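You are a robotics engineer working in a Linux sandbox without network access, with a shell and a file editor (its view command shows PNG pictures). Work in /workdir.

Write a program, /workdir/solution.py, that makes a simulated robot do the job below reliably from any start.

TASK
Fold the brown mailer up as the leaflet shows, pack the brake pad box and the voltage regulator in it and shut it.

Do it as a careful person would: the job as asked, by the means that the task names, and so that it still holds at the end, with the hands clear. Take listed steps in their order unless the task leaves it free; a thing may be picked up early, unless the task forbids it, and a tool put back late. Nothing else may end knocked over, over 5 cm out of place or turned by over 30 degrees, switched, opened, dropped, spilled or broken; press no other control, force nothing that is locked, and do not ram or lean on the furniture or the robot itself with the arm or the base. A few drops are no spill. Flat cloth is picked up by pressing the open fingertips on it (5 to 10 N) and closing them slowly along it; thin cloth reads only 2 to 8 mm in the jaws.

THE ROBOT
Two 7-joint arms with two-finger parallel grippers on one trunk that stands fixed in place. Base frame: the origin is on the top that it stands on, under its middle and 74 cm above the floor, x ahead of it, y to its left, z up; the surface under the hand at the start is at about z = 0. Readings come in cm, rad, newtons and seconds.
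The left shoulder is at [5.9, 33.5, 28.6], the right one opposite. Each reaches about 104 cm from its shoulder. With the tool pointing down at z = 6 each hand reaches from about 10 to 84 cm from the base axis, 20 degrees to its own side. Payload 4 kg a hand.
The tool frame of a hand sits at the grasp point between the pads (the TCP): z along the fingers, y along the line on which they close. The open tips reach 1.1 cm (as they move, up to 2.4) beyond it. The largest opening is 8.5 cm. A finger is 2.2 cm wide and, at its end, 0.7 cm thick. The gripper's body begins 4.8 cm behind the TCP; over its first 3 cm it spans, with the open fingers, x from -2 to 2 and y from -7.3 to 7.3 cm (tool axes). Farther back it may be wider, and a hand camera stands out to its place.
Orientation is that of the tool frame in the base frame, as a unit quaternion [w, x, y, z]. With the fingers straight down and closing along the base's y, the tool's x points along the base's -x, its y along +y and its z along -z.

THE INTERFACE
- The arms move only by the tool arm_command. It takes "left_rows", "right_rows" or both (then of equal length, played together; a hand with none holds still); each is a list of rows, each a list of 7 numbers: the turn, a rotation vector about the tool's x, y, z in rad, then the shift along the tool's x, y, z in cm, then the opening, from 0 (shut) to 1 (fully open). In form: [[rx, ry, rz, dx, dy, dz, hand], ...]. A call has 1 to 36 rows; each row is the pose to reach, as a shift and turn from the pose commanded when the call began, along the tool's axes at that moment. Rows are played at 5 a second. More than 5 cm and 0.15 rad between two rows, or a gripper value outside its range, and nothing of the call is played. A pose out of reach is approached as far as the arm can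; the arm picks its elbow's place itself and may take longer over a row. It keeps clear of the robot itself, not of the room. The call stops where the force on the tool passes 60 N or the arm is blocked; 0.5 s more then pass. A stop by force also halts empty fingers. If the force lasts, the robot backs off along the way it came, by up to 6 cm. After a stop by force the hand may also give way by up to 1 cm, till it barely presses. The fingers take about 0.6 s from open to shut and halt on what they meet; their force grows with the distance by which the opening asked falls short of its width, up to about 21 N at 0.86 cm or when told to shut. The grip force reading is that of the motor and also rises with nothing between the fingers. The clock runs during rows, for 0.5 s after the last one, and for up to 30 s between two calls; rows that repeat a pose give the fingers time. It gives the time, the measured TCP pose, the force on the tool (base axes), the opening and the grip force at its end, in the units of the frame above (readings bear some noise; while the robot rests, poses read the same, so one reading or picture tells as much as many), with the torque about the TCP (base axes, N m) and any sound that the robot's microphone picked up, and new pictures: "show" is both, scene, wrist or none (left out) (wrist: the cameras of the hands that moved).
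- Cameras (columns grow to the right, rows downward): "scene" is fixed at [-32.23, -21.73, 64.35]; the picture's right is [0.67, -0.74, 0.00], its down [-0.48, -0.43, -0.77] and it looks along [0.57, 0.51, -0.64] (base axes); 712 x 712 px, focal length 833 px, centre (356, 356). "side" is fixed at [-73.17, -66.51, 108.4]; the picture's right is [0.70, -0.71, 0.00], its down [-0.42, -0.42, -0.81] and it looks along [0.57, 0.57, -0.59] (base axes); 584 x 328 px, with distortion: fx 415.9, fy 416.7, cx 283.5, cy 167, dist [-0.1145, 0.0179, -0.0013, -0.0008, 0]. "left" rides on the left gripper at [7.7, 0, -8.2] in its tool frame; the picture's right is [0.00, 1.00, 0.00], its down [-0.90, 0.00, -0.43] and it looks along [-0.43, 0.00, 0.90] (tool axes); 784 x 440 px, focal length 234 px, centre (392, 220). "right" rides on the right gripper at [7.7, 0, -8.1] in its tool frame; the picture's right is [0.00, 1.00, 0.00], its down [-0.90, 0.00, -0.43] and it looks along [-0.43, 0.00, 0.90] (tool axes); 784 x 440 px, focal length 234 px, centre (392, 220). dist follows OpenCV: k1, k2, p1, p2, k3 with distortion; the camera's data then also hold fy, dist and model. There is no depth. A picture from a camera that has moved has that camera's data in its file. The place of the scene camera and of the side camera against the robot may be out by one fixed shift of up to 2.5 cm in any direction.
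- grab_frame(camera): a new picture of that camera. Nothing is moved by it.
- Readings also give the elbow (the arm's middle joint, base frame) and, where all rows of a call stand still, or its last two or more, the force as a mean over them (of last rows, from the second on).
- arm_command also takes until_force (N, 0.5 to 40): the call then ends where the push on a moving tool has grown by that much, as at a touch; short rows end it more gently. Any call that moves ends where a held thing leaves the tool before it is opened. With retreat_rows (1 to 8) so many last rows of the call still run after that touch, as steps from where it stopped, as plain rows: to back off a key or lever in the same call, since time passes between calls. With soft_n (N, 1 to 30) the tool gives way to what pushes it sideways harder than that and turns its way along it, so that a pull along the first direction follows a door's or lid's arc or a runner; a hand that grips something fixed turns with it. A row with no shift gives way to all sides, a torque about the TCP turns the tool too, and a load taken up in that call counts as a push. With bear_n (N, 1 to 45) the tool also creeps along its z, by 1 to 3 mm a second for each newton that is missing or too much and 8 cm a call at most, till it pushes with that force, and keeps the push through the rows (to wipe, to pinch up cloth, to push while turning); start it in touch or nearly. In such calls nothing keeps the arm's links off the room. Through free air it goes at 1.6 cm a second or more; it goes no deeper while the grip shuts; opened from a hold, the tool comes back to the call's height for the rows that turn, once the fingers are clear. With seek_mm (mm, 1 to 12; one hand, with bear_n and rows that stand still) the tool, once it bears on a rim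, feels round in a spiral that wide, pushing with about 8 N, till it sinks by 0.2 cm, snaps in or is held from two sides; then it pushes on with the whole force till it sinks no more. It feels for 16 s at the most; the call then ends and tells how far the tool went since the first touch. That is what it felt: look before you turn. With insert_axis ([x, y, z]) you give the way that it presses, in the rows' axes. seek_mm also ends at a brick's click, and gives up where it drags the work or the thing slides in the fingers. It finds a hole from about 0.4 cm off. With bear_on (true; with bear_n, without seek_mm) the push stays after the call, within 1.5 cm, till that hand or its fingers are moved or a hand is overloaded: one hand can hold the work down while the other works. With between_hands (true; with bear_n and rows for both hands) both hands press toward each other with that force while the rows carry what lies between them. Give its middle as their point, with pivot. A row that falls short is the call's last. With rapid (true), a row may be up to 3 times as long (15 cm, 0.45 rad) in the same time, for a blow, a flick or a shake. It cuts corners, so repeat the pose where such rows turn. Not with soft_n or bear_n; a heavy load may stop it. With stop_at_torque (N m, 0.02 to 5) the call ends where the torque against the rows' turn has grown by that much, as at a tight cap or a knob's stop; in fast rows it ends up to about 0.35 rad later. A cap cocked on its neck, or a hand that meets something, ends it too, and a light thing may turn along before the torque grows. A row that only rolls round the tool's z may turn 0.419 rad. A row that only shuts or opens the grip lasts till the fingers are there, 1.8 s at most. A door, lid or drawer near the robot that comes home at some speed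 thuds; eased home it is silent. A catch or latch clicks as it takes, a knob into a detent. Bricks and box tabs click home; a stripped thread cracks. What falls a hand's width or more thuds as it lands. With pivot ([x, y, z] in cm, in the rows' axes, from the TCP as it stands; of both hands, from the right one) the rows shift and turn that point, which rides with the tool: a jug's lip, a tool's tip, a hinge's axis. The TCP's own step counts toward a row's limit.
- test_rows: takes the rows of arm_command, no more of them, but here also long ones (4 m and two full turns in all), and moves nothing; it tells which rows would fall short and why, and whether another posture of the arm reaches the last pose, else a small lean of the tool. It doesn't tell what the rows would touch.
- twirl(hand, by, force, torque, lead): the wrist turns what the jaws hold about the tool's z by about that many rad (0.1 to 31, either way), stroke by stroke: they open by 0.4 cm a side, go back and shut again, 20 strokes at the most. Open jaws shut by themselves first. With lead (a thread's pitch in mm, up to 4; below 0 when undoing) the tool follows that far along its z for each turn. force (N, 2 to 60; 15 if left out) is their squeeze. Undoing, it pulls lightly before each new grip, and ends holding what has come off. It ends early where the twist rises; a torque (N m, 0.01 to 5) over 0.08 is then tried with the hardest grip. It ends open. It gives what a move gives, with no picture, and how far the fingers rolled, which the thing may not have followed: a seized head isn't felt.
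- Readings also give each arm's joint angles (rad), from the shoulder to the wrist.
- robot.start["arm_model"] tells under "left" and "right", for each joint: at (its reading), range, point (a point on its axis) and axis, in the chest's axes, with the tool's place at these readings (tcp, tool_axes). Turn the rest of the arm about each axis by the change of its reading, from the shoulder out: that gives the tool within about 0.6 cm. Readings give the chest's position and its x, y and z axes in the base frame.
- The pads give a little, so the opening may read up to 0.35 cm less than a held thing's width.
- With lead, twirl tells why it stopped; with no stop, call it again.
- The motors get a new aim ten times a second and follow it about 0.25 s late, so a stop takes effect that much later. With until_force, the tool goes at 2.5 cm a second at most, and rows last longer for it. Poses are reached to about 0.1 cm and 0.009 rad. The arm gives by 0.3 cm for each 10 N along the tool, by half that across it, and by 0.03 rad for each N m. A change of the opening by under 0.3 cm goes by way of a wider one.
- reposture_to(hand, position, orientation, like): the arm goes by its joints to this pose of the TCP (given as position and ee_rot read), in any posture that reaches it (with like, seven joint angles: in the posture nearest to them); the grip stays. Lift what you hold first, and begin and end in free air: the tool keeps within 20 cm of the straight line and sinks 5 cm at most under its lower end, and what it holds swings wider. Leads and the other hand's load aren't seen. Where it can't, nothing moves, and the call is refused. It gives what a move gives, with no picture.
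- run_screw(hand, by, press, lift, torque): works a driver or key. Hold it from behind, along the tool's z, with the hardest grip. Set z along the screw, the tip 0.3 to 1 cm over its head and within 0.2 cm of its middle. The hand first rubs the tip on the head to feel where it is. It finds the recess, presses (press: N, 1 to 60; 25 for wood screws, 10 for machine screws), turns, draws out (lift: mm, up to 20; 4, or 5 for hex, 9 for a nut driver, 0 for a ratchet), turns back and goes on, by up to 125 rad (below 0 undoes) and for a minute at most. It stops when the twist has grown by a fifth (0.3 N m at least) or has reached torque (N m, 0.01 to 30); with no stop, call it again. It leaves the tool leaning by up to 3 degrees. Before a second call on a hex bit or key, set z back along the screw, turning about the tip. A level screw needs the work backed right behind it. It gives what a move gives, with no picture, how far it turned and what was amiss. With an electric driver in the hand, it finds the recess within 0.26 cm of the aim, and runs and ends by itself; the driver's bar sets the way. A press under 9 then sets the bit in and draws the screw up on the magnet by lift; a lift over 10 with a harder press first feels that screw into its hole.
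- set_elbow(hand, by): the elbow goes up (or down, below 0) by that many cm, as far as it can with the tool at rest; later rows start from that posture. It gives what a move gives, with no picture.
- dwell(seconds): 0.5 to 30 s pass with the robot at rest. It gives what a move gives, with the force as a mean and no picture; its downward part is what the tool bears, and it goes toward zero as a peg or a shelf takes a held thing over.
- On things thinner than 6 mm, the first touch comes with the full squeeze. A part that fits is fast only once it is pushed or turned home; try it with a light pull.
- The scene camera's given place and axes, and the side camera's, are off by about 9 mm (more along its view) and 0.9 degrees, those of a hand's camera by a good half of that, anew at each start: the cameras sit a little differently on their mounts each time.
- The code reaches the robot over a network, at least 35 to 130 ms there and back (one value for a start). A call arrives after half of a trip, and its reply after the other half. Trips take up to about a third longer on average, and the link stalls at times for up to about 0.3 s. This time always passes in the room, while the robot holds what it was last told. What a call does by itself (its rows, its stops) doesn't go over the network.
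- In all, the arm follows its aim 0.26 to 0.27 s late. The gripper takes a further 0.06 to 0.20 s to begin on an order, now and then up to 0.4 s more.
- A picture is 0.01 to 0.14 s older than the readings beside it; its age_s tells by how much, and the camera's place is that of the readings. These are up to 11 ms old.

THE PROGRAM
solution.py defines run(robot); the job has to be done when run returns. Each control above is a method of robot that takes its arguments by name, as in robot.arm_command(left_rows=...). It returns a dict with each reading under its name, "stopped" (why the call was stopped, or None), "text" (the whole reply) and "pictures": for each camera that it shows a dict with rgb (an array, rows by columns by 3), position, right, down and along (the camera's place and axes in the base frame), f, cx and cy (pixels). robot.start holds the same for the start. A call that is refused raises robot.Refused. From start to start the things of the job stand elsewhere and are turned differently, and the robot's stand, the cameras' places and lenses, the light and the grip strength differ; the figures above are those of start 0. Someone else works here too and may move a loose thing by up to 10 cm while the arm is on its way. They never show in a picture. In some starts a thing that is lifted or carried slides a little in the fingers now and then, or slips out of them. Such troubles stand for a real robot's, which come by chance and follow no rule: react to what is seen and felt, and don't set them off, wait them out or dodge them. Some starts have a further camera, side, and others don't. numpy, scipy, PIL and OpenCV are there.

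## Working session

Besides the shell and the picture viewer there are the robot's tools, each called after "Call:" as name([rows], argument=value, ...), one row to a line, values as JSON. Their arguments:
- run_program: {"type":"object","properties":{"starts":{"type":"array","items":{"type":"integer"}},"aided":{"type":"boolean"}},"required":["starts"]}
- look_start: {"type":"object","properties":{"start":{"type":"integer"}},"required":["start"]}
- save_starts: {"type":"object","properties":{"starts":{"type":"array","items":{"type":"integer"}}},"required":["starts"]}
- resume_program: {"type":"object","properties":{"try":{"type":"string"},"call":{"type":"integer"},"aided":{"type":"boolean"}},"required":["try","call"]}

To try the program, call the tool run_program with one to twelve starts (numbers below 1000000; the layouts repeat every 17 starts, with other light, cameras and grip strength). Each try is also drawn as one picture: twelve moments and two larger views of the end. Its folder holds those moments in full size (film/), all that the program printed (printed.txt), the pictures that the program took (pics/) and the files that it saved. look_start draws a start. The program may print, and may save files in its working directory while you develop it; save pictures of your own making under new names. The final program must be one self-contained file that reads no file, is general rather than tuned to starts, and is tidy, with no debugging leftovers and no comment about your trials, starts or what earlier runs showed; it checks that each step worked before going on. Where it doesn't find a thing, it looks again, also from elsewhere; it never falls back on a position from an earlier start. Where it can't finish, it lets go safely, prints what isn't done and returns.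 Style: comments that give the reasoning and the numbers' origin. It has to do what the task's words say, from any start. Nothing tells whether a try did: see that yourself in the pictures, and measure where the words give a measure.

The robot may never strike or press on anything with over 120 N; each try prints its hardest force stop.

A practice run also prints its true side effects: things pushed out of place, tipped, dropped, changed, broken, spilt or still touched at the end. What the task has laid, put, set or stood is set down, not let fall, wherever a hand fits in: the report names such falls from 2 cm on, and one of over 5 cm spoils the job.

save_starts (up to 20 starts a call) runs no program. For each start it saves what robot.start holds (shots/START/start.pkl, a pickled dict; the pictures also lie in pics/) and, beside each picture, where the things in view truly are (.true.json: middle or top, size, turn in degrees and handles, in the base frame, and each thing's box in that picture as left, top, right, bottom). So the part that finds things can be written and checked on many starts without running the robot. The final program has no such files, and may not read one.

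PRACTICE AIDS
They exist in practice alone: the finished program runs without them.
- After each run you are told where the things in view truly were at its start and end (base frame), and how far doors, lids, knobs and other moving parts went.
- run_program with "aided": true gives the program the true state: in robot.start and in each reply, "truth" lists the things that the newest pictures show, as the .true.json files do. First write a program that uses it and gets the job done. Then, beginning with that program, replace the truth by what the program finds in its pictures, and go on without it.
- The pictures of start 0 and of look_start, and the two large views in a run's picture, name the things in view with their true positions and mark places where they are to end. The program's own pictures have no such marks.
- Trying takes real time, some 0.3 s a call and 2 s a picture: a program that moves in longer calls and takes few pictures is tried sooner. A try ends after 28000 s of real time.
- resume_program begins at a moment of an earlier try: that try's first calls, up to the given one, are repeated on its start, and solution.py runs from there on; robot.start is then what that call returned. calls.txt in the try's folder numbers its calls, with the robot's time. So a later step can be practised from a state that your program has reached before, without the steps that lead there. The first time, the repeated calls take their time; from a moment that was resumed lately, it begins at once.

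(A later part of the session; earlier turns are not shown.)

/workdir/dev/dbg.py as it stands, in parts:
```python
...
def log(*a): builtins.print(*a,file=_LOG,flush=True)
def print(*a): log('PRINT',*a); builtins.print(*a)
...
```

View /tmp/v.png

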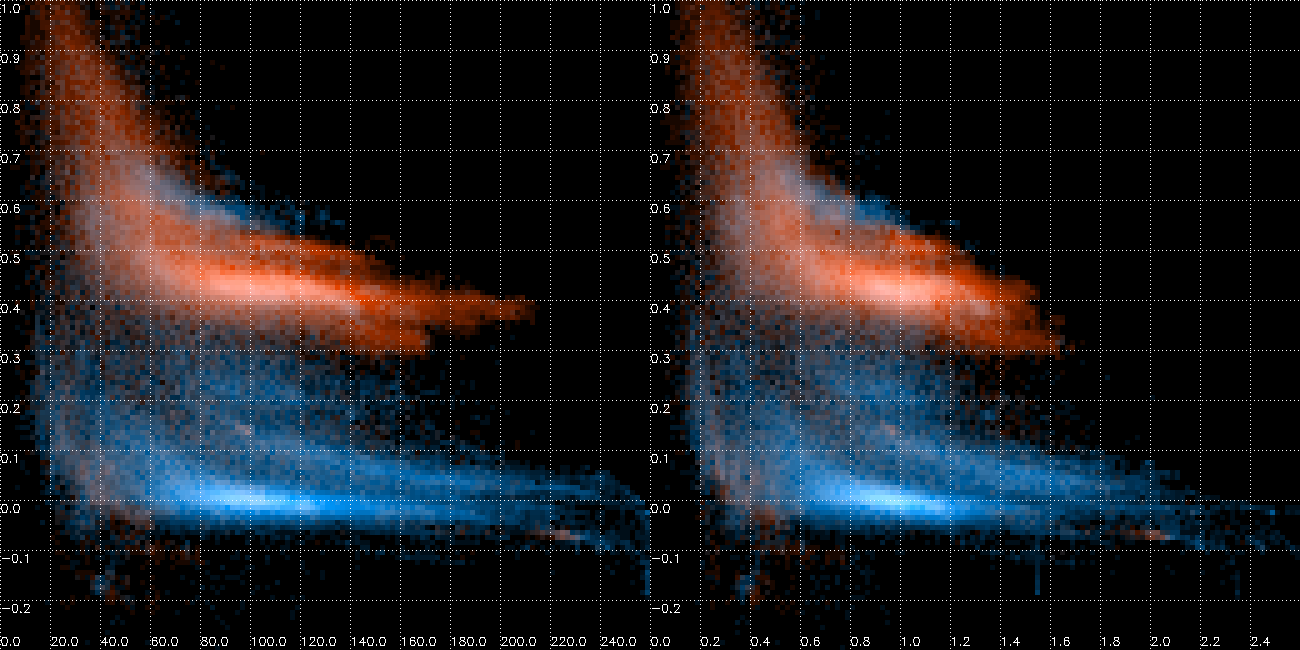

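```bash
cd /workdir/dev && ./L s38 48:156 | grep -v 'catch_edge\|lift_edge' | cut -c1-190
```

```text
== 059_start38
STEP 48 fold up the back wall 183.8 415
 53 LOOK q[0.99] 9.6 16.8 -2 ERR -0.06 0.05 0.08
 55 bear:1367 R [23.5 16.3 2.3] w8.50
 56 bear:1369 R [23.6 16.4 1.7] err[0.05 0.05 -0.43] F[-3 -6 22] w8.50
 62 LOOK q[0.85] 9.7 16.6 -2 ERR 0.02 -0.11 0.05
 77 raise_flap:1487 L [35.2 15.7 2.5] w5.00
 78 raise_flap:1488 L [33 15.8 4.8] err[0.38 -0.07 0.07] F[4 -0 -0] w5.08 | T=40
 79 catch_tuck:1500 L [30.5 15.9 6 ] err[0.28 -0.05 0.13] F[6 -0 2] w5.08 | T=76
 80 catch_tuck:1502 L [32.8 15.8 5 ] F[3 -1 1] w0.35 | T=71
 81 lift:299 R [23.6 16.3 2.4] err[-0.02 -0.09 -1.28] w8.48 | box 9.3 16.9 -2 T=68
 82 catch_tuck:1505 R [9.5 17.5 3.7] w8.48
 83 catch_tuck:1506 L [34 17.5 4.9] w0.48 | box 10.5 17.5 1 T=65
 86 LOOK q[0.86] 10.5 17.4 0 ERR 0.01 -0.10 -0.26
 87 bear:1367 R [9.1 17.4 2.2] w8.48
 88 bear:1369 R [9.2 17.4 1.6] err[0.04 0.05 -0.44] F[0 -6 22] w8.50
 89 back_wall:1546 L [33.6 17.6 10.9] err[14.36 0.09 -9.92] rot0.59 w0.27 STOP in row 13 (left hand): the held thing left the tool; the commanded pose is now the | B=11 L=10 T=46
PRINT Trying to fold up the back wall: stopped in row 13 (left hand): the held thing left the tool; the commanded pose is now the measured one
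 90 let_go:1399 L [36.3 17.6 17.3] w1.79 | B=1 L=-1 T=41
 92 let_go:1399 R [6.7 17.3 6.9] err[-0.05 -0.13 -1.27] w8.50 | box 10.4 17.5 1
 105 LOOK q[0.9] 10.3 17.6 1 B=-0 L=-0 T=41 ERR -0.09 0.07 -0.38
 110 LOOK q[0.9] 10.3 17.6 1 ERR -0.09 0.08 -0.38
 112 bear:1367 R [9 17.5 2.1] w8.50
 113 bear:1369 R [9 17.6 1.6] err[0.08 0.06 -0.43] F[0 -6 22] w8.50
 116 travel:359 L [36.7 17.8 9.7] w5.43 | box 10.4 17.6 1
 119 LOOK q[0.76] 10.3 17.5 1 B=-0 L=-0 T=39 ERR -0.09 -0.08 -0.14
 121 catch_tuck_again:1525 L [34.8 17.8 4 ] w5.43
 122 pinch:1394 L [33.3 17.9 4.9] err[-0.2 0.05 -0 ] w0.31 | L=3 T=66
 123 back_wall:1546 L [19 17.8 20.8] F[-1 2 -6] w0.31 | box 10.6 17.7 1 tilt 3 F=4 B=68 L=7 T=22
 124 lift:299 R [9.2 17.7 1.9] err[0.16 0.09 -0.63] F[3 0 10] w8.50 | box 10.5 17.6 1 tilt 4
 125 lift:299 R [8.9 17.5 2.2] err[-0.08 -0.14 -1.17] w8.50 | box 9.5 17.5 1 tilt 6 B=62 T=26
 126 back_wall:1551 R [9 17.6 2.1] err[0.02 0.05 0.23] F[-0 -1 5] w8.50 | box 9.5 17.6 1 tilt 6 F=6
 127 back_wall:1553 L [38 17.6 20.9] F[-1 1 -4] w0.32 R [26.7 17.7 2.4] err[0.02 0.17 0.41] F[-1 1 8] w8.50 | box 27.4 17.6 -0 tilt 10 F=10 B=53 T=36
 128 bear:1367 R [26.7 17.7 2.5] err[0.03 0.16 0.26] F[0 -0 4] w8.50
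 129 bear:1369 R [26.8 17.7 2.3] err[0.14 0.2 0.16] F[-1 -3 19] w8.50 | box 27.5 17.6 -0 tilt 8 B=56
 132 LOOK q[0.57, 0.54] 27.6 17.3 -1 B=62 ERR 0.09 -0.30 -1.06 B+6
 133 back_wall:1561 L [26.4 17.6 20.3] err[0.21 0.22 -0.01] F[5 6 -7] w0.32 | box 27.6 17.6 -1 tilt 4 F=4 B=104 T=-17
 134 lift:299 R [26.7 17.6 2.9] err[-0.14 -0.14 -1.39] w8.50 | box 23.6 17.3 -1 F=1 B=94 T=-3
 135 back_wall:1568 R [30 -6.6 11 ] w0.00 | box 23.5 17.4 -1
 139 back_wall:1571 L [20.6 17.4 17.5] err[0 -0.06 0.24] F[-2 0 4] w0.30 | B=87 L=50 T=-32
 140 back_wall:1572 R [31.5 15.2 7.3] w0.00
 141 back_wall:1574 L [20.7 17.4 17.6] err[-0.14 -0.02 0.23] F[-4 1 7] w0.30 R [30.9 15.2 6.9] err[0.4 -0.02 0.13] F[4 0 1] w0.00 | L=48
 142 back_wall:1574 L [20.2 17.4 17.2] err[-0.37 -0.05 0.24] F[-12 2 13] w0.30 R [30.7 15.2 6.2] err[1.44 -0.05 0.7 ] rot0.03 F[16 -1 8] w0.00 | B=89 T=-36
 143 back_wall:1574 L [21 17.3 17.1] err[-0.06 -0.16 0.26] F[-3 0 8] w0.33 R [28.9 15.2 4.1] err[0.34 -0.08 -0.05] F[5 0 0] w0.00 | box 18.4 17.4 -1 B=46 L=79 T=-21
 144 back_wall:1574 L [21.8 17.3 16.8] err[-0.03 -0.1 0.24] F[-0 -0 6] w0.27 R [28.3 15.2 2.9] F[3 -1 -1] w0.00 | box 16.9 17.4 -1 tilt 7 B=40 L=83 T=-12
 145 back_wall:1574 L [21.9 17.3 16.6] err[-0.04 -0.12 0.19] F[-1 -1 5] w0.27 R [28.2 15.3 2.6] w0.00 | box 16.7 17.4 -1 tilt 10
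 146 back_wall:1575 L [22.9 17.4 18.9] w0.27 R [31.7 15.1 7.4] w0.00 | box 16.6 17.5 -1 B=49 L=53 T=3
 147 back_wall:1577 R [31.4 -6.8 12 ] w0.00 | box 16.7 17.5 -1
 148 back_wall:1578 L [38.7 17.1 20.5] w0.27 | box 27.0 17.2 -1 tilt 5 B=44 L=33 T=-9
 149 let_go:1399 L [39.5 17 23.5] w3.48 | box 26.9 17.3 -1 L=37 T=-5
 154 LOOK q[0.69, 0.69] 26.8 17.2 -1 B=85 ERR -0.06 -0.10 -17.46 B+41 L-59 T+10 lBe-28 rBe-29
STEP 154 fold up the front wall 429.9 881
```

```bash
cd /workdir/dev && ./L s33 82:150 | grep -v 'catch_edge\|lift_edge' | cut -c1-190; ./L s33 251:407 | grep 'side_wall\|PRINT\|STEP\|lift:' | cut -c1-170
```

```text
== 059_start33
 82 bear:1369 R [9.4 17.4 1.6] err[0.16 0.05 -0.43] F[0 -6 22] w8.50
 83 back_wall:1546 L [33.6 17.6 11.5] err[14.2 0.24 -9.3 ] rot0.58 F[4 -0 1] w0.33 STOP in row 14 (left hand): the held thing left the tool; the commanded pose is now the | B=13 L=11 T=45
PRINT Trying to fold up the back wall: stopped in row 14 (left hand): the held thing left the tool; the commanded pose is now the measured one
 84 let_go:1399 L [36.3 17.7 17.9] w1.81 | B=1 T=41
 85 park:319 L [34 48.1 32.1] w1.81 | box 10.6 17.7 0 L=0
 86 let_go:1399 R [7 17.3 6.9] err[-0.06 -0.03 -1.29] w8.50 | box 10.5 17.6 1
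 99 LOOK q[0.92] 10.5 17.4 1 B=-1 L=2 T=36 ERR -0.00 -0.17 0.02 T-5
 104 LOOK q[0.85] 10.5 17.5 1 ERR 0.01 -0.14 0.00
 106 bear:1367 R [9.2 17.1 2 ] err[0.11 -0.34 -0.14] w8.50
 107 bear:1369 R [9.2 17.5 1.6] err[0.05 0.03 -0.43] F[0 -7 23] w8.50 | box 10.5 17.7 1
 113 LOOK q[0.75] 10.5 17.4 1 B=1 L=-1 T=41 ERR 0.02 -0.28 0.21
 115 catch_tuck_again:1525 L [35 17.8 4.1] w5.37
 116 pinch:1394 L [33.6 17.8 5 ] w0.29 | T=68
 117 back_wall:1546 L [19 17.7 20.8] err[-0.22 0.17 -0.05] F[0 3 -6] w0.28 | box 10.6 17.8 0 tilt 1 B=70 L=7 T=22
 118 lift:299 R [9.3 17.6 1.7] err[0.11 0.11 -0.76] F[1 -1 10] w8.50 | box 10.6 17.8 0 tilt 2
 119 lift:299 R [9.1 17.5 2.2] err[-0.08 0 -1.23] w8.49 | box 9.3 17.6 1 tilt 4 F=3 B=62 T=28
 120 back_wall:1551 R [9.1 17.4 2 ] F[-0 1 3] w8.50 | box 9.2 17.6 1 tilt 5
 121 back_wall:1553 L [37.9 17.6 20.9] F[-3 1 -4] w0.33 R [26.8 17.6 2.4] err[0.06 0.15 0.37] F[-0 -1 9] w8.50 | box 27.0 17.8 -0 tilt 8 F=8 B=53 T=38
 122 bear:1367 R [26.8 17.6 2.5] err[0.1 0.13 0.22] F[1 0 5] w8.50 | box 27.1 17.8 -0 tilt 8
 123 bear:1369 R [26.9 17.7 2.2] err[0.2 0.19 0.07] F[0 -3 19] w8.50 | box 27.2 17.8 -0 tilt 6 F=6 B=57
 126 LOOK q[0.52, 0.06] 27.2 17.4 -1 B=61 ERR 0.04 -0.43 -0.63 B+5
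 127 back_wall:1561 L [26 17.6 20.3] err[0.18 0.24 -0.07] F[4 5 -8] w0.33 | box 27.2 17.8 -0 tilt 1 F=1 B=107 L=5 T=-17
 128 lift:299 R [26.7 17.6 2.7] err[-0.21 -0.11 -1.54] w8.50 | box 25.8 17.5 -1 B=104 T=-12
 129 back_wall:1568 R [30.4 -6.5 10.6] w0.00 | box 25.7 17.5 -1
 133 back_wall:1571 L [20.2 17.5 17.4] F[-0 1 3] w0.27 | box 26.7 17.6 -1 B=126 T=-27
 134 back_wall:1572 R [31.1 15.4 7.3] w0.00 | box 26.7 17.6 -0
 135 back_wall:1574 L [20.4 17.4 17.6] w0.27 R [30.2 15.3 6.8] w0.00 | box 26.6 17.5 -0 L=2 T=-25
 136 back_wall:1574 L [20.1 17.5 17.1] F[-3 -2 2] w0.27 R [29.4 15.3 6 ] err[0.48 -0.01 0.52] F[5 -3 10] w0.00 | box 26.7 17.5 -1 B=138 L=-12 T=-22 lBe=-3 rBe=-3
 137 back_wall:1574 L [20.5 17.5 17 ] err[-0.27 0 0.19] F[-8 2 12] w0.27 R [28.9 15.4 5.4] err[0.66 0 1.25] F[8 -6 20] w0.00 | B=146 L=-26 T=-17 lBe=-17 rBe=-17
 138 back_wall:1574 L [21.2 17.5 16.8] err[-0.27 0.01 0.27] F[-8 6 15] w0.27 R [28.4 15.4 4.6] err[0.5 0.01 1.67] F[4 -7 29] w0.00 | B=154 L=-41 T=-9 lBe=-37 rBe=-37
 139 back_wall:1574 L [21.3 17.4 16.6] err[-0.25 -0.01 0.22] F[-5 2 5] w0.27 R [28.3 15.4 4.3] err[0.39 0.03 1.7 ] F[2 -10 33] w0.00 | B=158 L=-47 T=-7 lBe=-56 rBe=-56
 140 back_wall:1575 L [22.6 17.4 18.9] w0.27 R [31.3 15.3 7.3] w0.00 | box 26.5 17.5 -0 B=130 L=-17 lBe=-28 rBe=-28
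 141 back_wall:1577 R [31.2 -6.7 11.9] w0.00 | box 26.6 17.5 -1
 142 back_wall:1578 L [38.3 17.2 20.5] w0.27 | box 28.3 17.4 -1 B=88 T=4
 143 let_go:1399 L [39.1 17.2 23.4] w3.48 | box 28.3 17.5 -1
 148 LOOK q[0.92] 28.3 17.3 -1 B=84 ERR -0.04 -0.15 -3.57 B-4
STEP 148 fold up the front wall 418.4 866
STEP 251 roll over the left side wall 721.4 1477
 269 side_wall:1635 L [29.4 28.3 12.4] w0.00 | box 29.5 16.9 5 lO=84
 270 side_wall:1635 L [29.9 24.7 11.3] err[-0.03 0.2 0.09] F[0 2 1] w0.00 | lO=91 lT=31 lI=13
 271 side_wall:1636 L [29.8 24.8 4 ] err[-0.08 -0.15 0.31] F[-3 -6 7] w2.53 | lFe=89 lBe=90 lT=97 lI=64
 272 side_wall:1638 L [29.9 25.1 4 ] err[-0.01 -0.1 0.41] F[-3 -7 13] w1.93 | lT=80 lI=89
 273 side_wall:1640 L [29.9 25.3 3.8] err[0.06 -0.54 0.35] w1.48 STOP in row 36 (left hand): the held thing left the tool; the commanded pose is now the | box 29.5 17.0 5
 274 side_wall:1640 L [29.9 25.4 3.7] err[0.11 -0.47 0.25] F[-0 -8 7] w1.50
 275 side_wall:1641 L [29.9 25.3 3.6] F[2 2 2] w1.49
 276 side_wall:1643 L [29.8 25.5 3.6] err[-0.07 0.35 0.02] F[1 5 1] w0.93 | lT=69 lI=111
 277 side_wall:1649 L [29.8 25 10.6] w1.81 | lO=52 lT=52 lI=64
 278 side_wall:1653 L [29.8 25 10.6] w0.00
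 279 side_wall:1654 L [29.9 25.2 9.1] err[0.02 0.01 0.84] w0.00 touch
 280 side_wall:1655 L [29.9 25.1 9 ] F[-2 -0 18] w0.00 | lBe=92 lT=50 lI=70
 281 lift:299 L [29.8 25.3 10.4] err[-0.04 0.24 -0.59] w0.00 | lI=65
PRINT Trying to roll over the left side wall: the left side wall's tab did not click home
 313 side_wall:1636 L [30.1 24.6 5.6] F[-0 2 2] w4.02 | lO=88 lT=61 lI=74
 314 side_wall:1636 L [30 25 3.7] w2.32 | F=88 lBe=90 lT=75 lI=90
 315 side_wall:1638 L [30.1 25.3 3.6] w1.48 | lT=71 lI=103
 316 side_wall:1640 L [30.1 25.7 3.6] err[0.03 -0.24 0.1 ] F[1 -5 1] w1.38 | box 29.6 17.0 5 lI=109
 317 side_wall:1641 L [30.1 25.4 3.5] F[0 4 -0] w1.32
 318 side_wall:1643 L [30.1 25.6 3.7] err[-0.01 0.32 0.07] F[-1 7 1] w0.91 | lO=90
 319 side_wall:1649 L [30.1 25.3 10.6] w1.84
 320 side_wall:1653 L [30.1 25.3 10.7] w0.01
 321 side_wall:1654 L [30.1 25.3 9.3] err[-0.03 0 0.97] F[-0 2 2] w0.01 touch
 322 side_wall:1655 L [30.1 25.2 9.2] F[-3 1 19] w0.01
 323 lift:299 L [30.2 25.3 10.5] err[0.07 0.07 -0.66] w0.01
PRINT Trying to roll over the left side wall: the left side wall's tab did not click home
 354 side_wall:1636 L [30.2 24.8 5.6] w3.95 | lBe=90 lO=86 lT=62 lI=75
 355 side_wall:1636 L [30.3 25.1 3.6] w2.39 | lO=89 lT=75 lI=91
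 356 side_wall:1638 L [30.2 25.4 3.6] w1.38 | lT=69 lI=110
 357 side_wall:1640 L [30.2 25.4 3.5] err[0.06 -0.63 0.05] w1.38 STOP in row 1 (left hand): the held thing left the tool; the commanded pose is now the | box 29.7 17.1 5
 358 side_wall:1640 L [30.2 26 3.5] F[-2 -4 0] w1.47
 359 side_wall:1641 L [30.3 25.5 3.5] F[-0 4 -1] w1.39 | lT=73 lI=106
 360 side_wall:1643 L [30.2 25.7 3.6] err[-0.03 0.3 -0.04] F[-0 4 1] w0.93 | lT=76 lI=104
 361 side_wall:1649 L [30.2 25.4 10.6] w1.80
 362 side_wall:1653 L [30.2 25.4 10.6] w0.00
 363 side_wall:1654 L [30.1 25.4 9.1] err[-0.07 0 0.82] w0.00 touch heard: click | lT=82 lI=97
 364 side_wall:1655 L [30.2 25.3 8.9] F[-3 -1 18] w0.00 | lT=95 lI=85
 365 lift:299 L [30.2 25.5 10.4] err[0.06 0.17 -0.57] w0.00
STEP 366 roll over the right side wall 1047.1 2062
 367 lift:299 R [31.8 9.7 1.8] err[0.06 -0.11 -1.5 ] w8.50
 394 side_wall:1635 R [31.6 5.9 12.4] w0.02 | rO=84
 395 side_wall:1635 R [31.3 9.7 11.3] w0.02 | rO=91 rT=33 rI=13
 396 side_wall:1636 R [31.3 9.4 3.8] err[-0.05 0.15 0.16] F[-1 3 3] w2.53 | box 29.8 17.2 5 rFe=89 rBe=90 rT=95 rI=67
 397 side_wall:1638 R [31.4 9.2 3.9] err[-0.03 0.14 0.31] F[-1 2 6] w1.78 | rT=76 rI=95
 398 side_wall:1640 R [31.3 8.5 3.4] err[-0.14 0.18 -0.05] w1.35 STOP in row 31 (right hand): the held thing left the tool; the commanded pose is now th | box 29.8 17.1 5
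 399 side_wall:1640 R [31.4 8.5 3.5] err[-0.1 0.2 -0.03] F[-0 4 -2] w1.40
 400 side_wall:1641 R [31.4 9 3.5] w1.36
 401 side_wall:1643 R [31.4 8.8 3.6] err[-0.02 -0.24 0.01] F[0 -3 1] w0.91 heard: click | rT=82 rI=99
 402 side_wall:1649 R [31.4 9 10.6] w1.83
 403 side_wall:1653 R [31.4 9 10.6] w0.01
 404 side_wall:1654 R [31.4 9.1 9 ] err[-0.04 0.07 0.74] w0.01 touch | rT=86 rI=94
 405 side_wall:1655 R [31.3 9.2 8.9] err[-0.08 0.17 -0.17] F[-3 -4 17] w0.01 | box 29.8 17.2 5 rT=94 rI=85
 406 lift:299 R [31.4 9 9.9] err[0.08 -0.21 -1 ] w0.01
STEP 407 pack the brake pad box 1150.5 2281
```

```bash
cd /workdir/dev && for r in 059_start39 059_start40 059_start41 059_start35 059_start19 059_start36; do echo == $r; grep -h 'back_wall:15[4-7]\|lift:299 R.*B=\|LOOK.*B=' ../runs/$r/log.txt | head -12 | sed 's/  */ /g' | grep -v ':1572\|:1574\|:1551\|:1568' | cut -c1-190; done
```

```text
== 059_start39
 86 back_wall:1546 L [19.5 17.7 20.8] F[0 -1 -5] w0.26 | box 10.8 17.7 0 B=70 L=7 T=23
 88 lift:299 R [9.4 17.6 2.1] err[-0.07 -0.08 -1.27] w8.50 | box 9.1 17.7 0 tilt 4 F=3 B=59 T=30
 90 back_wall:1553 L [38 17.5 21 ] F[-2 1 -4] w0.34 R [26.8 17.7 2.4] err[0.16 0.19 0.4 ] F[0 -1 6] w8.50 | box 26.8 17.6 -0 tilt 7 F=7 B=53 T=39
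 95 LOOK q[0.47, 0.46] 27.1 17.6 -1 B=62 ERR 0.25 -0.04 -0.43 B+5 T-10
 96 back_wall:1561 L [25.9 17.6 20.5] F[2 6 -2] w0.29 | box 27.0 17.6 -0 F=1 B=107 T=-16
 102 back_wall:1571 L [20.1 17.7 17.5] err[-0.1 0.05 0.26] w0.29 | box 26.8 17.7 -1 B=128 T=-27
== 059_start40
 106 back_wall:1546 L [19.4 17.6 20.8] F[-2 2 -5] w0.26 | box 10.8 17.9 0 B=70 L=8 T=22
 108 lift:299 R [9.4 17.5 2.1] err[-0.07 -0.15 -1.3 ] w8.50 | box 9.1 17.7 0 tilt 4 F=3 B=60 T=29
 110 back_wall:1553 L [37.9 17.4 20.8] err[-0.12 -0.1 -0.18] F[-1 1 -4] w0.34 R [26.7 17.7 2.4] err[0.05 0.16 0.38] F[1 -1 6] w8.50 | box 26.7 17.8 -1 tilt 7 F=7 B=52 L=5 T=39
 115 LOOK q[0.64, 0.66] 26.8 17.5 -1 B=60 ERR 0.04 -0.43 -0.62 B+3
 116 back_wall:1561 L [25.6 17.6 20.4] err[0.17 0.12 0.03] F[5 4 -8] w0.34 | box 26.8 17.9 -0 F=1 B=108 T=-16
 117 lift:299 R [26.7 17.6 2.6] err[-0.2 -0.1 -1.45] w8.50 | box 25.8 17.6 -1 B=105 T=-14
 122 back_wall:1571 L [19.8 17.6 17.4] F[-0 0 3] w0.27 | box 26.5 17.7 -1 B=127 T=-28
== 059_start41
 112 back_wall:1546 L [19.5 17.6 20.9] F[1 2 -3] w0.27 | box 10.9 17.8 0 B=69 L=8 T=22
 114 lift:299 R [9.4 17.3 2.3] err[0 -0.12 -1.15] w8.50 | box 8.7 17.8 -0 tilt 4 F=3 B=57 T=31
 116 back_wall:1553 L [38 17.6 21 ] F[-4 1 -6] w0.32 R [26.9 17.7 2.5] err[0.22 0.2 0.48] F[2 0 8] w8.50 | box 26.5 18.0 -1 tilt 8 F=8 B=51 T=40
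 121 LOOK q[0.57, 0.56] 26.6 17.6 -1 B=59 ERR 0.03 -0.38 -0.70 B+4
 122 back_wall:1561 L [25.4 17.7 20.5] err[0.18 0.07 0.08] F[2 7 0] w0.32 | box 26.7 18.0 -1 F=1 B=108 T=-17
 128 back_wall:1571 L [19.7 17.8 17.4] F[-1 0 3] w0.29 | box 26.5 17.9 -1 B=128 T=-28
== 059_start35
 109 back_wall:1546 L [19.4 17.4 20.7] F[1 3 -1] w0.30 | B=69 L=8 T=23
 111 lift:299 R [9.4 17.4 2.2] err[-0.04 -0.06 -1.21] w8.50 | box 8.7 17.3 0 tilt 4 F=3 B=58 T=31
 113 back_wall:1553 L [37.9 17.5 20.8] err[-0.12 0.01 -0.23] F[-2 0 -6] w0.30 R [26.8 17.6 2.5] err[0.11 0.14 0.46] F[2 1 9] w8.50 | box 26.4 17.7 -0 tilt 8 F=8 B=51 L=5 T=40
 118 LOOK q[0.37, 0.06] 26.7 17.6 -1 B=59 ERR 0.16 -0.08 -0.32 B+4 T-9
 119 back_wall:1561 L [25.2 17.6 20.3] F[4 0 -4] w0.30 | box 26.5 17.7 -0 F=1 B=108 T=-17
 125 back_wall:1571 L [19.6 17.6 17.3] w0.30 | box 26.4 17.7 -1 B=128 T=-28
== 059_start19
 116 back_wall:1546 L [25.5 46.6 20.9] F[1 -2 -2] w0.31 | box 20.3 39.7 55 B=69 L=9 T=22
 119 lift:299 R [21 34.4 2.3] err[-0.09 -0.17 -1.98] w8.50 | box 18.9 38.0 55 tilt 4 F=2 B=58 T=31
 121 back_wall:1553 L [42.8 35.5 21.1] err[-0.22 0.04 0.07] F[-2 1 -4] w0.33 R [29.7 32 2.5] err[0.29 -0.01 0.46] F[2 -0 5] w8.50 | box 31.8 36.1 -0 tilt 7 F=7 B=54 T=38
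 126 LOOK q[0.49, 0.49] 31.9 36.0 -1 B=60 ERR -0.15 -0.18 -39.60 
 127 back_wall:1561 L [30.6 36 20.4] F[3 -3 -5] w0.33 | box 32.0 36.3 -0 F=0 B=108 T=-18
 128 lift:299 R [29.5 32 2.1] err[-0.46 -0.16 -1.89] rot0.03 F[-2 -1 -2] w8.50 | box 31.6 36.4 -1 B=106 rBe=-2
 131 lift:299 R [29.5 32 8 ] err[-0.49 -0.13 -1.98] rot0.03 F[-2 -2 -6] w8.50 | box 35.1 36.4 0 tilt 8 B=110 T=-32 rW=-26
 136 back_wall:1571 L [25.7 36.2 17.6] err[-0.16 0.11 0.24] F[1 -1 2] w0.28 | box 31.6 36.4 -1 F=1 B=128 T=-38
== 059_start36
 108 back_wall:1546 L [24 46 20.9] F[4 -2 -0] w0.34 | box 19.7 38.7 61 B=69 L=9 T=22
 111 lift:299 R [20.6 33.6 2.4] err[-0.07 -0.11 -1.87] w8.50 | box 18.2 36.4 60 tilt 4 F=2 B=56 L=7 T=33
 113 back_wall:1553 L [42.8 35.5 20.9] F[-3 0 -5] w0.31 R [29.8 32.1 2.6] err[0.39 0.09 0.59] F[3 -0 6] w8.50 | box 31.5 35.9 -1 tilt 7 F=7 B=52 T=40
 118 LOOK q[0.56, 0.56] 31.8 36.2 -1 B=60 ERR -0.02 0.05 -38.88 
 119 back_wall:1561 L [30.6 36.1 20.5] rot0.03 F[3 -3 -2] w0.31 | box 31.6 36.3 -1 F=0 B=103 L=11 T=-19 rBe=-4
 121 lift:299 R [29.6 32.1 4.1] err[-0.54 -0.16 -1.87] rot0.03 F[-0 -1 -2] w8.50 | box 32.7 36.3 -1 tilt 3 F=3 B=106 T=-24 rBe=-1 rW=-8
 123 lift:299 R [29.6 32 7.9] err[-0.61 -0.19 -2.14] rot0.03 F[-3 -2 -6] w8.50 | box 35.0 36.3 0 tilt 8 B=110 T=-31 rW=-25
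 128 back_wall:1571 L [25.6 36.3 17.6] F[0 0 2] w0.27 | box 31.7 36.3 -1 B=129 T=-38
```

```bash
cd /workdir/dev && cat > t13.py <<'E'
import sys,glob,re
for f in sorted(glob.glob(f'/workdir/runs/{sys.argv[1]}*/log.txt')):
    st={}; out=[]
    for l in open(f):
        for k,v in re.findall(r'\b([lr][OTI])=(-?\d+)',l.split('|')[-1] if '|' in l else ''): st[k]=v
        if l.startswith(('STEP','PRINT')) and out: print(f[14:25],' '.join(out[2:])); out=[]
        m=re.search(r'side_wall:\d+ ([LR]) .*w([\d.]+)',l)
        if m:
            h=m[1].lower(); F=re.search(r'F\[(\S+) +(\S+) +(\S+) *\]',l); s=1 if h=='l' else -1
            t=f"{st.get(h+'T')}/{st.get(h+'I')}"+(f" w{m[2][:3]}" if float(m[2])>.1 else '')+(f" ({s*int(F[2])},{F[3]})" if F else '')+(' CLICK' if 'click' in l else '')+' |'
            if 'STOP' not in l and (F or 'click' in l or .1<float(m[2]) and not 1.75<float(m[2])<1.87): out.append(t)
E
python3 t13.py 059; echo; python3 t13.py 057
```

```text
059_start33 80/89 w1.9 (-7,13) | 72/103 w1.5 (-8,7) | 72/103 w1.4 (2,2) | 69/111 w0.9 (5,1) | 50/70 (0,18) |
059_start33 71/103 w1.4 | 71/109 w1.3 (-5,1) | 71/109 w1.3 (4,-0) | 71/109 w0.9 (7,1) | 71/109 (2,2) | 71/109 (1,19) |
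059_start33 69/110 w1.3 | 69/110 w1.4 (-4,0) | 73/106 w1.3 (4,-1) | 76/104 w0.9 (4,1) | 82/97 CLICK | 95/85 (-1,18) |
059_start33 79/101 w1.4 (-4,-2) | 79/101 w1.3 | 82/99 w0.9 (3,1) CLICK | 94/85 (4,17) |
059_start34 72/102 w1.4 (-4,-1) | 72/108 w1.4 (-6,1) | 77/102 w1.3 | 80/102 w0.9 | 84/96 CLICK | 94/85 (0,18) |
059_start34 76/96 w1.7 (-5,8) | 70/105 w1.4 (-9,7) | 70/105 w1.4 (-2,-1) | 70/109 w0.9 | 82/98 CLICK | 93/86 (3,17) |
059_start35 73/100 w1.6 (-5,10) | 78/103 w1.4 (-3,1) | 78/103 w1.4 | 80/100 w0.8 (4,0) CLICK | 95/84 (0,19) |
059_start35 69/109 w1.4 (-4,2) | 69/109 w1.3 | 73/107 w0.9 (2,0) | 81/98 CLICK | 94/86 (3,17) |
059_start37 71/110 w1.4 (-5,0) | 75/104 w1.4 | 78/102 w0.9 (4,-0) | 83/96 CLICK | 95/84 (-1,18) |
059_start37 71/104 w1.4 | 71/110 w1.5 (-5,0) | 74/105 w1.4 | 76/105 w0.9 (3,1) | 84/96 CLICK | 94/86 (4,17) |
059_start39 74/106 w1.4 (-5,1) | 77/102 w1.4 | 80/102 w0.9 | 80/100 w1.8 | 87/93 CLICK | 94/85 (0,18) |
059_start39 76/94 w1.7 (-5,7) | 73/100 w1.5 (-10,7) | 73/102 w1.5 (-1,4) | 73/108 w0.9 (0,3) | 83/97 CLICK | 93/86 (3,17) |
059_start40 71/109 w1.4 (-4,0) | 71/109 w1.4 (4,0) | 71/109 w0.9 (6,-0) | 87/93 CLICK | 95/86 (0,18) |
059_start40 77/94 w1.7 (-2,6) | 72/101 w1.5 (-7,6) | 72/101 w1.5 (2,5) | 72/109 w0.9 (4,4) | 82/98 CLICK | 93/86 (4,17) |
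059_start41 77/93 w1.8 (-5,10) | 73/100 w1.5 (-12,9) | 73/102 w1.5 (1,4) | 73/108 w0.9 (5,1) | 83/96 CLICK | 95/86 (1,18) |
059_start41 73/100 w1.5 (-7,8) | 73/100 w1.5 (4,8) | 73/107 w0.9 (5,6) | 83/96 CLICK | 94/85 (3,17) |
059_start42 71/104 w1.5 (-11,6) | 71/104 w1.4 | 71/109 w0.9 (3,-0) | 82/97 CLICK | 95/85 (-1,18) |
059_start42 78/92 w1.8 (-7,8) | 73/102 w1.5 (-12,7) | 73/102 w1.4 (-4,4) | 75/105 w0.9 (-3,-0) | 75/105 w1.9 | 83/96 CLICK | 92/87 (2,17) |

057_start20 79/91 w1.9 (-9,14) | 79/102 w0.9 (-1,9) | 94/85 (0,2) CLICK |
057_start20 72/108 w0.9 (1,9) | 90/90 (3,14) CLICK |
057_start22 78/92 w1.8 (-7,10) | 72/108 w0.9 (1,8) | 94/85 (1,3) CLICK |
057_start22 74/106 w0.9 (-1,7) | 74/106 w1.8 | 87/92 (1,12) CLICK |
057_start23 72/106 w0.9 (-1,8) | 95/84 CLICK |
057_start23 74/98 w1.5 (-5,7) | 74/106 w0.9 (0,9) | 87/92 (2,12) CLICK |
057_start26 72/109 w0.9 (4,4) | 95/84 (1,3) CLICK |
057_start26 76/95 w1.7 (-3,8) | 79/101 w0.9 (1,7) | 89/91 (3,13) CLICK |
057_start27 80/89 w1.9 (-6,9) | 80/102 w0.9 (0,8) | 94/85 (0,2) CLICK |
057_start27 82/85 w2.0 (-5,5) | 75/105 w0.9 (0,7) | 75/105 w1.8 | 89/91 (1,11) CLICK |
057_start29 78/101 w0.9 (2,5) | 94/85 CLICK |
057_start29 75/96 w1.6 (-4,7) | 79/102 w0.9 (1,7) | 89/90 (2,12) CLICK |
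057_start30 75/105 w0.9 (4,10) | 94/85 CLICK |
057_start30 73/107 w0.9 (0,8) | 73/105 w1.8 | 88/91 (3,12) CLICK |
057_start31 73/99 w1.6 (-1,11) | 71/110 w0.9 (6,7) | 78/101 w1.8 | 95/85 (1,2) CLICK |
057_start31 76/106 w0.9 (2,6) | 92/87 (2,12) CLICK |
057_start32 77/103 w0.9 (2,10) | 95/84 CLICK |
057_start32 73/107 w0.9 (1,9) | 90/90 (1,12) CLICK |
057_start33 73/108 w0.9 (2,3) | 80/100 (1,3) CLICK |
057_start33 70/107 w1.3 | 70/110 w0.9 (4,1) | 70/110 (3,15) |
057_start33 70/105 w1.4 | 70/110 w0.9 (4,1) | 49/69 (-2,13) |
057_start33 68/106 w1.3 (3,1) | 68/109 w0.9 (8,3) |
```

```bash
cd /workdir/dev && grep -h 'leant' ../runs/05[0-9]*/log.txt | sed 's/  */ /g' | cut -c1-200; ./L s37 378:386 | cut -c1-170;  ./L s39 376:384 | cut -c1-170; grep -h SURVEY ../runs/059*/log.txt | cut -c1-260
```

```text
 44 park:286 R [34.2 -13.3 24 ] err[1.19 -3.32 -0.04] rot0.11 F[2 -11 -12] w8.44 STOP in row 4 (left hand): the arm was blocked (hand on the other arm); the commanded p the left forearm leant on somet
 384 travel:313 R [39.8 2.8 19.2] w5.48 the right forearm leant on something, up to 10 N | maile [51.9 19.3 13.3] -81.0
 404 double_over:1228 R [31.5 5.2 12.7] w0.00 the right forearm leant on something, up to 13 N | box 27.6 17.7 -2 tilt 1 L=-12 T=3 rW=53 brake [28.2 21.6 1.3] 177.0 volta [28.3 14. 1.3] -2.0
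 324 double_over:1239 R [31.5 5.6 12.7] w0.00 the right forearm leant on something, up to 11 N | box 27.6 18.1 -1 tilt 1 L=-12 T=3 rW=55 brake [28.3 21.9 1.3] 0.0 volta [28.5 14.9 1.3] -1.0
 349 double_over:1239 R [31.5 5.8 12.7] F[0 -3 -1] w0.00 the right forearm leant on something, up to 10 N | box 27.6 18.2 -2 L=-13 rW=56 volta [27.8 14.9 1.2] 178.0
 335 travel:318 R [39.9 2.8 21.2] err[-0.07 0.19 2.05] w5.49 STOP in row 6 (right hand): the arm was blocked; the commanded pose is now the measured the right forearm leant on something, up to 25 N st
 353 travel:318 R [40.9 2.9 20.7] err[-0.07 -0 2 ] w5.46 STOP in row 6 (right hand): the arm was blocked; the commanded pose is now the measured the right forearm leant on something, up to 21 N stops 
 355 park:291 R [33.1 -10.1 24.2] w7.00 the right forearm leant on something, up to 6 N stops so far: 2 | 
 370 travel:318 R [40.9 2.8 18.6] w5.48 the right forearm leant on something, up to 10 N stops so far: 2 | 
 427 double_over:1239 R [32.8 5.6 12.7] w0.00 the right forearm leant on something, up to 16 N | box 28.2 18.1 -0 L=-13 rW=52 brake [28.7 22.1 1.2] 179.0 volta [29.4 14.9 1.2] 0.0
 348 double_over:1239 R [31.6 5.6 12.6] w0.01 the right forearm leant on something, up to 9 N | box 27.6 18.0 -2 L=-12 T=4 rW=55 brake [28. 22. 1.2] 179.0 volta [28.4 14.9 1.2] -1.0
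 175 double_over:1569 R [30.6 5.1 3 ] w0.03 the right forearm leant on something, up to 5 N | rBe=68
 136 travel:340 L [49.5 41.2 25.5] err[-3.56 5.94 5.88] rot0.18 w5.99 STOP in row 9 (left hand): the arm was blocked (hand on something outside); the command the left wrist leant on something, up to 4
 137 park:314 L [34.1 64 32.1] w5.99 the left wrist leant on something, up to 11 N hardest press of base, trunk or arm so far: 41 N stops so far: 1 | 
 209 travel:353 R [22.5 27.7 24.4] err[0.58 -1.13 14.03] w0.00 right hand out of reach, approached as far as the arm can: row 7 (row 7: the arm would meet the other arm; short by 1.4 cm and 0.017 rad)
 179 travel:353 R [22.7 27.2 24.5] err[0.85 -1.09 14.12] w0.01 right hand out of reach, approached as far as the arm can: row 7 (row 7: the arm would meet the other arm; short by 1.3 cm and 0.017 rad)
 185 travel:359 R [22.1 28.2 24.6] err[0.75 -1.22 14.22] w0.00 right hand out of reach, approached as far as the arm can: row 7 (row 7: the arm would meet the other arm; short by 1.6 cm and 0.017 rad)
 215 travel:359 R [22.2 28.4 24.3] err[0.83 -0.97 13.95] w0.00 right hand out of reach, approached as far as the arm can: row 7 (row 7: the arm would meet the other arm; short by 1.3 cm and 0.017 rad)
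 217 let_go:1399 R [21.7 28.4 20 ] err[-0.09 0.09 -3.06] w0.00 right hand out of reach, approached as far as the arm can: row 6 (row 6: the arm would meet the other arm; short by 0.4 cm and 0.0 rad) t
 246 travel:364 R [22.1 28.3 16.5] err[0.66 -0.98 6.12] w0.01 right hand out of reach, approached as far as the arm can: row 3 (row 3: the arm would meet the other arm; short by 2.8 cm and 0.0 rad) th
 424 close_lid:1707 R [22.9 19 10.2] err[0.46 0.11 0.96] rot0.04 F[2 -4 17] w6.34 the right forearm leant on something, up to 14 N | box 24.2 19.0 0 L=42 T=115
 382 close_lid:1707 R [21.8 18.8 8.5] err[-0.12 0.02 -0.27] F[2 0 4] w7.91 the right forearm leant on something, up to 21 N | L=83 T=96
 232 double_over:1606 R [30.6 4.8 3 ] w0.01 the right forearm leant on something, up to 5 N | B=55 rBe=71
 415 let_go:1399 R [26.6 4.6 19 ] err[0.13 6.56 -0.08] rot0.03 w7.13 STOP in row 4 (right hand): the arm was blocked (upper arm on something outside); the c the right upper arm leant on something, up 
 436 take_tuck:1669 R [26.1 4.8 19.1] err[6.4 -1.28 2.41] rot0.39 w5.47 right hand out of reach, approached as far as the arm can: row 2 (row 2: joint 4 at its end (1 is at the shoulder); short by 0.8
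 437 let_go:1399 R [26.3 2.7 19 ] err[0.15 4.92 -0.08] w7.03 right hand out of reach, approached as far as the arm can: row 5 (row 5: joint 4 at its end (1 is at the shoulder); short by 0.8 cm and 0.0
== 059_start37
 378 close_lid:1703 L [20.8 33.8 13.1] w0.80 | box 25.1 19.0 0
 379 close_lid:1704 L [33.3 21.3 4.5] w0.00
 380 close_lid:1705 L [31.6 21.2 4.5] F[4 -0 1] w0.00 | box 25.0 19.0 1
 381 close_lid:1707 R [24.6 18.9 12.2] err[1.95 0.09 3 ] rot0.30 F[1 -3 11] w6.27 STOP in row 13 (right hand): the held thing left the tool; the commanded pose is now th 
 382 close_lid:1707 R [21.8 18.8 8.5] err[-0.12 0.02 -0.27] F[2 0 4] w7.91 the right forearm leant on something, up to 21 N | L=83 T=96
 383 close_lid:1707 R [21.2 18.8 8.8] err[-0.38 -0.04 -0.49] w0.00 | L=91 T=88
 384 close_lid:1708 R [21.6 18.8 8.6] err[0.02 0.02 -0.69] F[-1 -3 9] w0.00
 385 lift:299 R [21.6 18.9 16.1] err[-0.09 0.07 -0.46] w0.00
 386 close_lid:1710 L [33.1 32.9 8.5] w0.00
== 059_start39
 376 close_lid:1704 L [33.4 21 4.6] w0.00
 377 close_lid:1705 L [31.6 21 4.6] F[2 0 0] w0.00 | box 24.9 19.2 0
 378 close_lid:1707 R [22.6 18.8 9.5] err[-0.05 0.02 0.21] F[-1 -2 5] w5.85 | box 24.8 19.2 0 L=63 T=109
 379 close_lid:1707 R [21.6 18.8 11.9] w0.00 | box 24.7 19.2 0 F=86 L=84 T=94
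 380 close_lid:1707 R [21.5 18.7 9.2] w0.00 | L=87 T=92
 381 close_lid:1708 R [21.5 18.7 8.6] err[-0.05 -0 -0.71] F[-1 -2 7] w0.00 | L=92 T=88
 382 lift:299 R [21.5 18.8 16.1] err[0 0.1 -0.47] w0.00
 383 close_lid:1710 L [33.3 32.6 8.6] w0.00
 384 park:319 L [33.9 47.8 32 ] err[-0.14 -0.16 0.04] w0.00 | box 24.7 19.2 -0
  SURVEY 0.87 (16.2 53.8 5) [0.04, 0.02, -0.13] stands (43.8 43.3 -1) (33.0 -21.0 0) places (21.0 39.5 55) (33.3 35.5 0) (36.3 29.5 0) (32.3 34.5 -10) (34.3 34.5 10) (33.3 33.5 -10) (25.5 29.0 -10) (23.5 30.0 -10) (26.5 36.0 -10) 1 (30.1 31.1 279)>(31.3 4.5 5)
  SURVEY 0.84 (16.3 53.7 5) [0.07, -0.1, 0.15] stands (43.8 42.3 -1) (33.2 -22.0 0) places (20.0 36.5 50) (32.3 34.5 5) (35.3 31.5 5) (33.3 34.5 -10) (31.3 34.5 0) (33.3 32.5 -10) (26.5 29.0 -10) (28.5 31.0 -10) 1 (30.5 28.5 278)>(31.3 3.5 5)r (29.5 72.9 155)>
  SURVEY 0.96 (8.2 15.6 14) [-0.02, -0.22, -0.09] stands (39.2 21.8 4) places (11.0 17.5 0) (28.3 17.5 0) (29.3 16.5 5) (24.5 19.0 0) 0 (27.2 -1.5 193)>(35.3 -22.5 0)r (21.8 36.8 323)>(35.3 -12.5 0)r
  SURVEY 0.91 (7.7 16.2 15) [0.16, 0.16, 0.1] stands (40.5 20.0 2) places (11.0 17.5 0) (28.3 17.5 0) (24.5 19.0 0) 0 (32.0 4.8 188)>(34.3 -21.5 0)r (25.9 46.6 345)>(34.3 -11.5 0)r
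  SURVEY 0.95 (14.2 12.8 11) [-0.02, -0.01, -0.04] stands (42.4 19.8 0) (33.0 -52.4 0) places (11.0 17.5 0) (28.3 17.5 0) (24.5 19.0 0) 0 (28.8 -4.4 334)>(34.3 -21.5 0)r (32.6 38.2 149)>(34.3 -11.5 0)r
  SURVEY 0.92 (16.2 53.8 5) [0.04, 0.04, -0.17] stands (43.6 42.7 -1) (33.0 -20.6 0) places (20.0 38.5 60) (33.3 35.5 0) (36.3 29.5 0) (32.3 35.5 -10) (34.3 33.5 10) (33.3 32.5 -10) (25.5 29.0 -10) (23.5 30.0 -10) (26.5 36.0 -10) 1 (30.0 31.1 278)>(30.3 3.5 30
  SURVEY 0.98 (14.1 16.4 -19) [0.02, -0.12, 0.22] stands (44.4 6.9 4) (33.2 -52.4 0) places (11.0 17.5 0) (28.3 17.5 0) (24.5 19.0 0) 0 (20.5 -4.5 252)>(34.3 -21.5 0)r (40.2 38.4 48)>(34.3 -11.5 0)r
  SURVEY 0.97 (9.6 16.7 -2) [-0.08, -0.01, 0.13] stands (42.2 13.4 5) (33.0 -46.4 0) places (11.0 17.5 0) (28.3 17.5 0) (24.5 19.0 0) 0 (33.1 -3.5 345)>(32.3 -20.5 0)r (19.1 43.8 311)>(34.3 -11.5 0)r
  SURVEY 0.94 (5.6 18.1 3) [0.09, 0.07, -0.06] stands (41.8 16.3 5) places (11.0 17.5 0) (28.3 17.5 0) (24.5 19.0 0) 0 (22.5 -6.0 185)>(34.3 -21.5 0)r (23.2 37.9 258)>(34.3 -11.5 0)r
  SURVEY 0.93 (12.8 15.5 5) [0.01, -0.21, 0.25] stands (41.9 18.1 3) (33.2 -53.0 0) places (11.0 17.5 0) (28.3 17.5 0) (24.5 19.0 0) 0 (30.9 -2.2 320)>(34.3 -21.5 0)r (18.1 41.1 27)>(34.3 -11.5 0)r
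  SURVEY 0.94 (8.9 14.5 -1) [-0.05, -0.11, 0.12] stands (40.7 22.8 1) (33.2 -51.8 0) places (11.0 17.5 0) (28.3 17.5 0) (24.5 19.0 0) 0 (26.9 -3.1 339)>(34.3 -21.5 0)r (27.0 44.1 152)>(34.3 -11.5 0)r
  SURVEY 0.95 (10.0 17.0 26) [0.15, 0.1, 0.06] stands (42.2 20.1 9) (33.4 -52.6 0) places (11.0 17.5 0) (28.3 17.5 0) (24.5 19.0 0) 0 (32.0 -0.8 266)>(34.3 -21.5 0)r (29.6 38.1 309)>(34.3 -11.5 0)r
```

```bash
cd /workdir/dev && ./L s35 400:428 | cut -c1-200; sed -n 420,426p ../runs/059_start35/calls.txt | cut -c1-300; ./L s37 381:381; grep -h 'close_lid:17\|close_lid:16' ../runs/05[79]*/log.txt | grep ' R .*w[56]\.' | sed 's/  */ /g' | cut -c1-150
```

```text
== 059_start35
 400 double_over:1606 L [27.8 31.4 12.7] w0.00 | box 24.0 18.6 1 tilt 1 L=-12 T=3 lW=52 brake [24.2 22.5 1.3] 1.0 volta [24.4 15.3 1.3] -180.0
 401 double_over:1607 L [30.5 25.7 12.2] F[2 2 -0] w0.75 | box 24.4 18.7 1 L=-9 T=0 lW=172
 402 double_over:1609 L [28.3 31.7 12.6] w6.01 | box 24.4 18.8 0 lW=101
 403 wings:1684 L [32.2 25.8 20.1] w3.04
 404 pinch:1394 L [32.2 25.8 20.1] w0.26 | box 24.4 18.8 1
 405 wings:1687 R [32.4 4.2 20.2] w2.95 | box 24.4 18.8 0
 406 double_over:1606 R [27.8 6.7 12.7] F[1 -3 0] w0.00 | box 23.8 19.1 -1 tilt 1 L=-13 T=3 rW=56 volta [24.1 15.7 1.3] 179.0
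 407 double_over:1607 R [30.6 12.4 12.2] w0.81 | box 24.4 18.9 0 L=-9 T=0 rW=172 volta [24.6 15.5 1.2] 180.0
 408 double_over:1609 R [28.2 6.4 12.6] w5.96 | box 24.4 18.8 1 rW=102
 410 close_lid:1694 L [20.9 25.8 12.8] w0.30 | box 24.5 18.9 0 B=91 L=31 T=89 brake [24.6 22.7 1.2] 0.0
 413 travel:359 R [26.1 19 18 ] w8.50 | box 24.5 18.8 0
 416 LOOK q[0.9] 24.5 18.9 0 ERR 0.03 0.08 -0.12 lW-11 rW-10
 418 close_lid:1699 R [24.5 18.8 13.4] w8.50 | box 24.5 18.9 0
 419 close_lid:1700 R [24.5 18.8 13 ] w7.12
 420 close_lid:1702 L [20.8 25.9 13 ] w0.83
 421 close_lid:1703 L [20.6 33.8 13.1] w0.83
 422 close_lid:1704 L [33.2 21.1 4.6] w0.01
 423 close_lid:1705 L [31.3 21.2 4.5] w0.01
 424 close_lid:1707 R [22.9 19 10.2] err[0.46 0.11 0.96] rot0.04 F[2 -4 17] w6.34 the right forearm leant on something, up to 14 N | box 24.2 19.0 0 L=42 T=115
 425 close_lid:1707 R [21.5 18.9 11.9] w0.00 | L=81 T=98
 426 close_lid:1707 R [21.4 18.8 9.4] w0.00 | L=86 T=93
 427 close_lid:1708 R [21.4 18.8 8.6] err[-0.01 -0.06 -0.68] F[-1 -1 7] w0.00 | L=92 T=88
 428 lift:299 R [21.4 18.9 16.1] err[-0.03 0.07 -0.53] w0.00
420 1080.7 s arm_command
421 1083.1 s arm_command
422 1087.3 s arm_command
423 1089.3 s arm_command
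424 1097.1 s arm_command
425 1104.9 s arm_command
426 1107.7 s arm_command
== 059_start37
 381 close_lid:1707 R [24.6 18.9 12.2] err[1.95 0.09 3 ] rot0.30 F[1 -3 11] w6.27 STOP in row 13 (right hand): the held thing left the tool; the commanded pose is now th | box 24.1 19.1 1 L=20 T=115 brake [23.9 22.9 1.2] -179.0 vo
 428 close_lid:1685 R [22.4 19.4 9.5] err[0.08 -0.05 0.24] F[-0 -0 6] w5.85 | box 24.4 19.3 0 L=61 T=112
 399 close_lid:1685 R [22.4 18.8 9.5] err[0.04 -0.04 0.23] F[-1 -1 5] w5.93 | box 24.5 18.7 0 L=61 T=111
 430 close_lid:1685 R [23.1 19 9.5] err[0.12 0.01 0.24] F[1 -1 5] w5.91 | box 25.1 19.1 1 L=61 T=112
 453 close_lid:1685 R [23.2 18.7 9.5] err[0.05 -0.03 0.24] F[1 -1 5] w5.88 | box 25.2 19.2 1 L=62 T=111
 450 close_lid:1685 R [22.6 19 9.5] err[0.06 -0.02 0.22] F[-0 -1 5] w5.93 | box 24.7 19.0 -1 L=61 T=111
 403 close_lid:1685 R [22.8 19.1 9.5] err[0.05 0 0.25] F[-0 -0 5] w5.88 | box 24.8 19.4 1 L=61 T=112
 417 close_lid:1685 R [22.4 19.3 9.6] err[-0.02 0.15 0.31] F[-2 0 6] w5.92 | box 24.4 19.3 -0 L=60 T=111
 404 close_lid:1685 R [22.8 18.7 9.4] err[0.15 -0.01 0.13] F[-1 -1 6] w5.88 | box 24.8 19.0 1 L=62 T=112
 405 close_lid:1685 R [22.7 19.1 9.5] err[0.1 0.02 0.26] F[-1 -0 6] w5.92 | box 24.7 19.1 0 L=61 T=112
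 503 close_lid:1707 R [23 18.6 10.4] err[0.65 -0.15 1.15] rot0.07 F[-2 -2 4] w5.79 STOP in row 23 (right hand): the held thing left the tool; the comm
 411 close_lid:1707 R [22.8 19.1 9.5] err[0.13 0.02 0.27] F[-0 -1 6] w5.86 | box 24.8 18.9 0 L=60 T=112
 424 close_lid:1707 R [22.9 19 10.2] err[0.46 0.11 0.96] rot0.04 F[2 -4 17] w6.34 the right forearm leant on something, up to 14 N | box 24.2 19.0 0 L
 381 close_lid:1707 R [24.6 18.9 12.2] err[1.95 0.09 3 ] rot0.30 F[1 -3 11] w6.27 STOP in row 13 (right hand): the held thing left the tool; the comma
 378 close_lid:1707 R [22.6 18.8 9.5] err[-0.05 0.02 0.21] F[-1 -2 5] w5.85 | box 24.8 19.2 0 L=63 T=109
 419 close_lid:1707 R [22.6 19 9.5] err[0.16 -0.06 0.28] F[-1 -1 5] w5.89 | L=60 T=113
 425 close_lid:1707 R [22.6 19 9.5] err[0.1 -0.01 0.24] F[-0 -0 5] w5.86 | box 24.5 18.8 0 L=60 T=113
```

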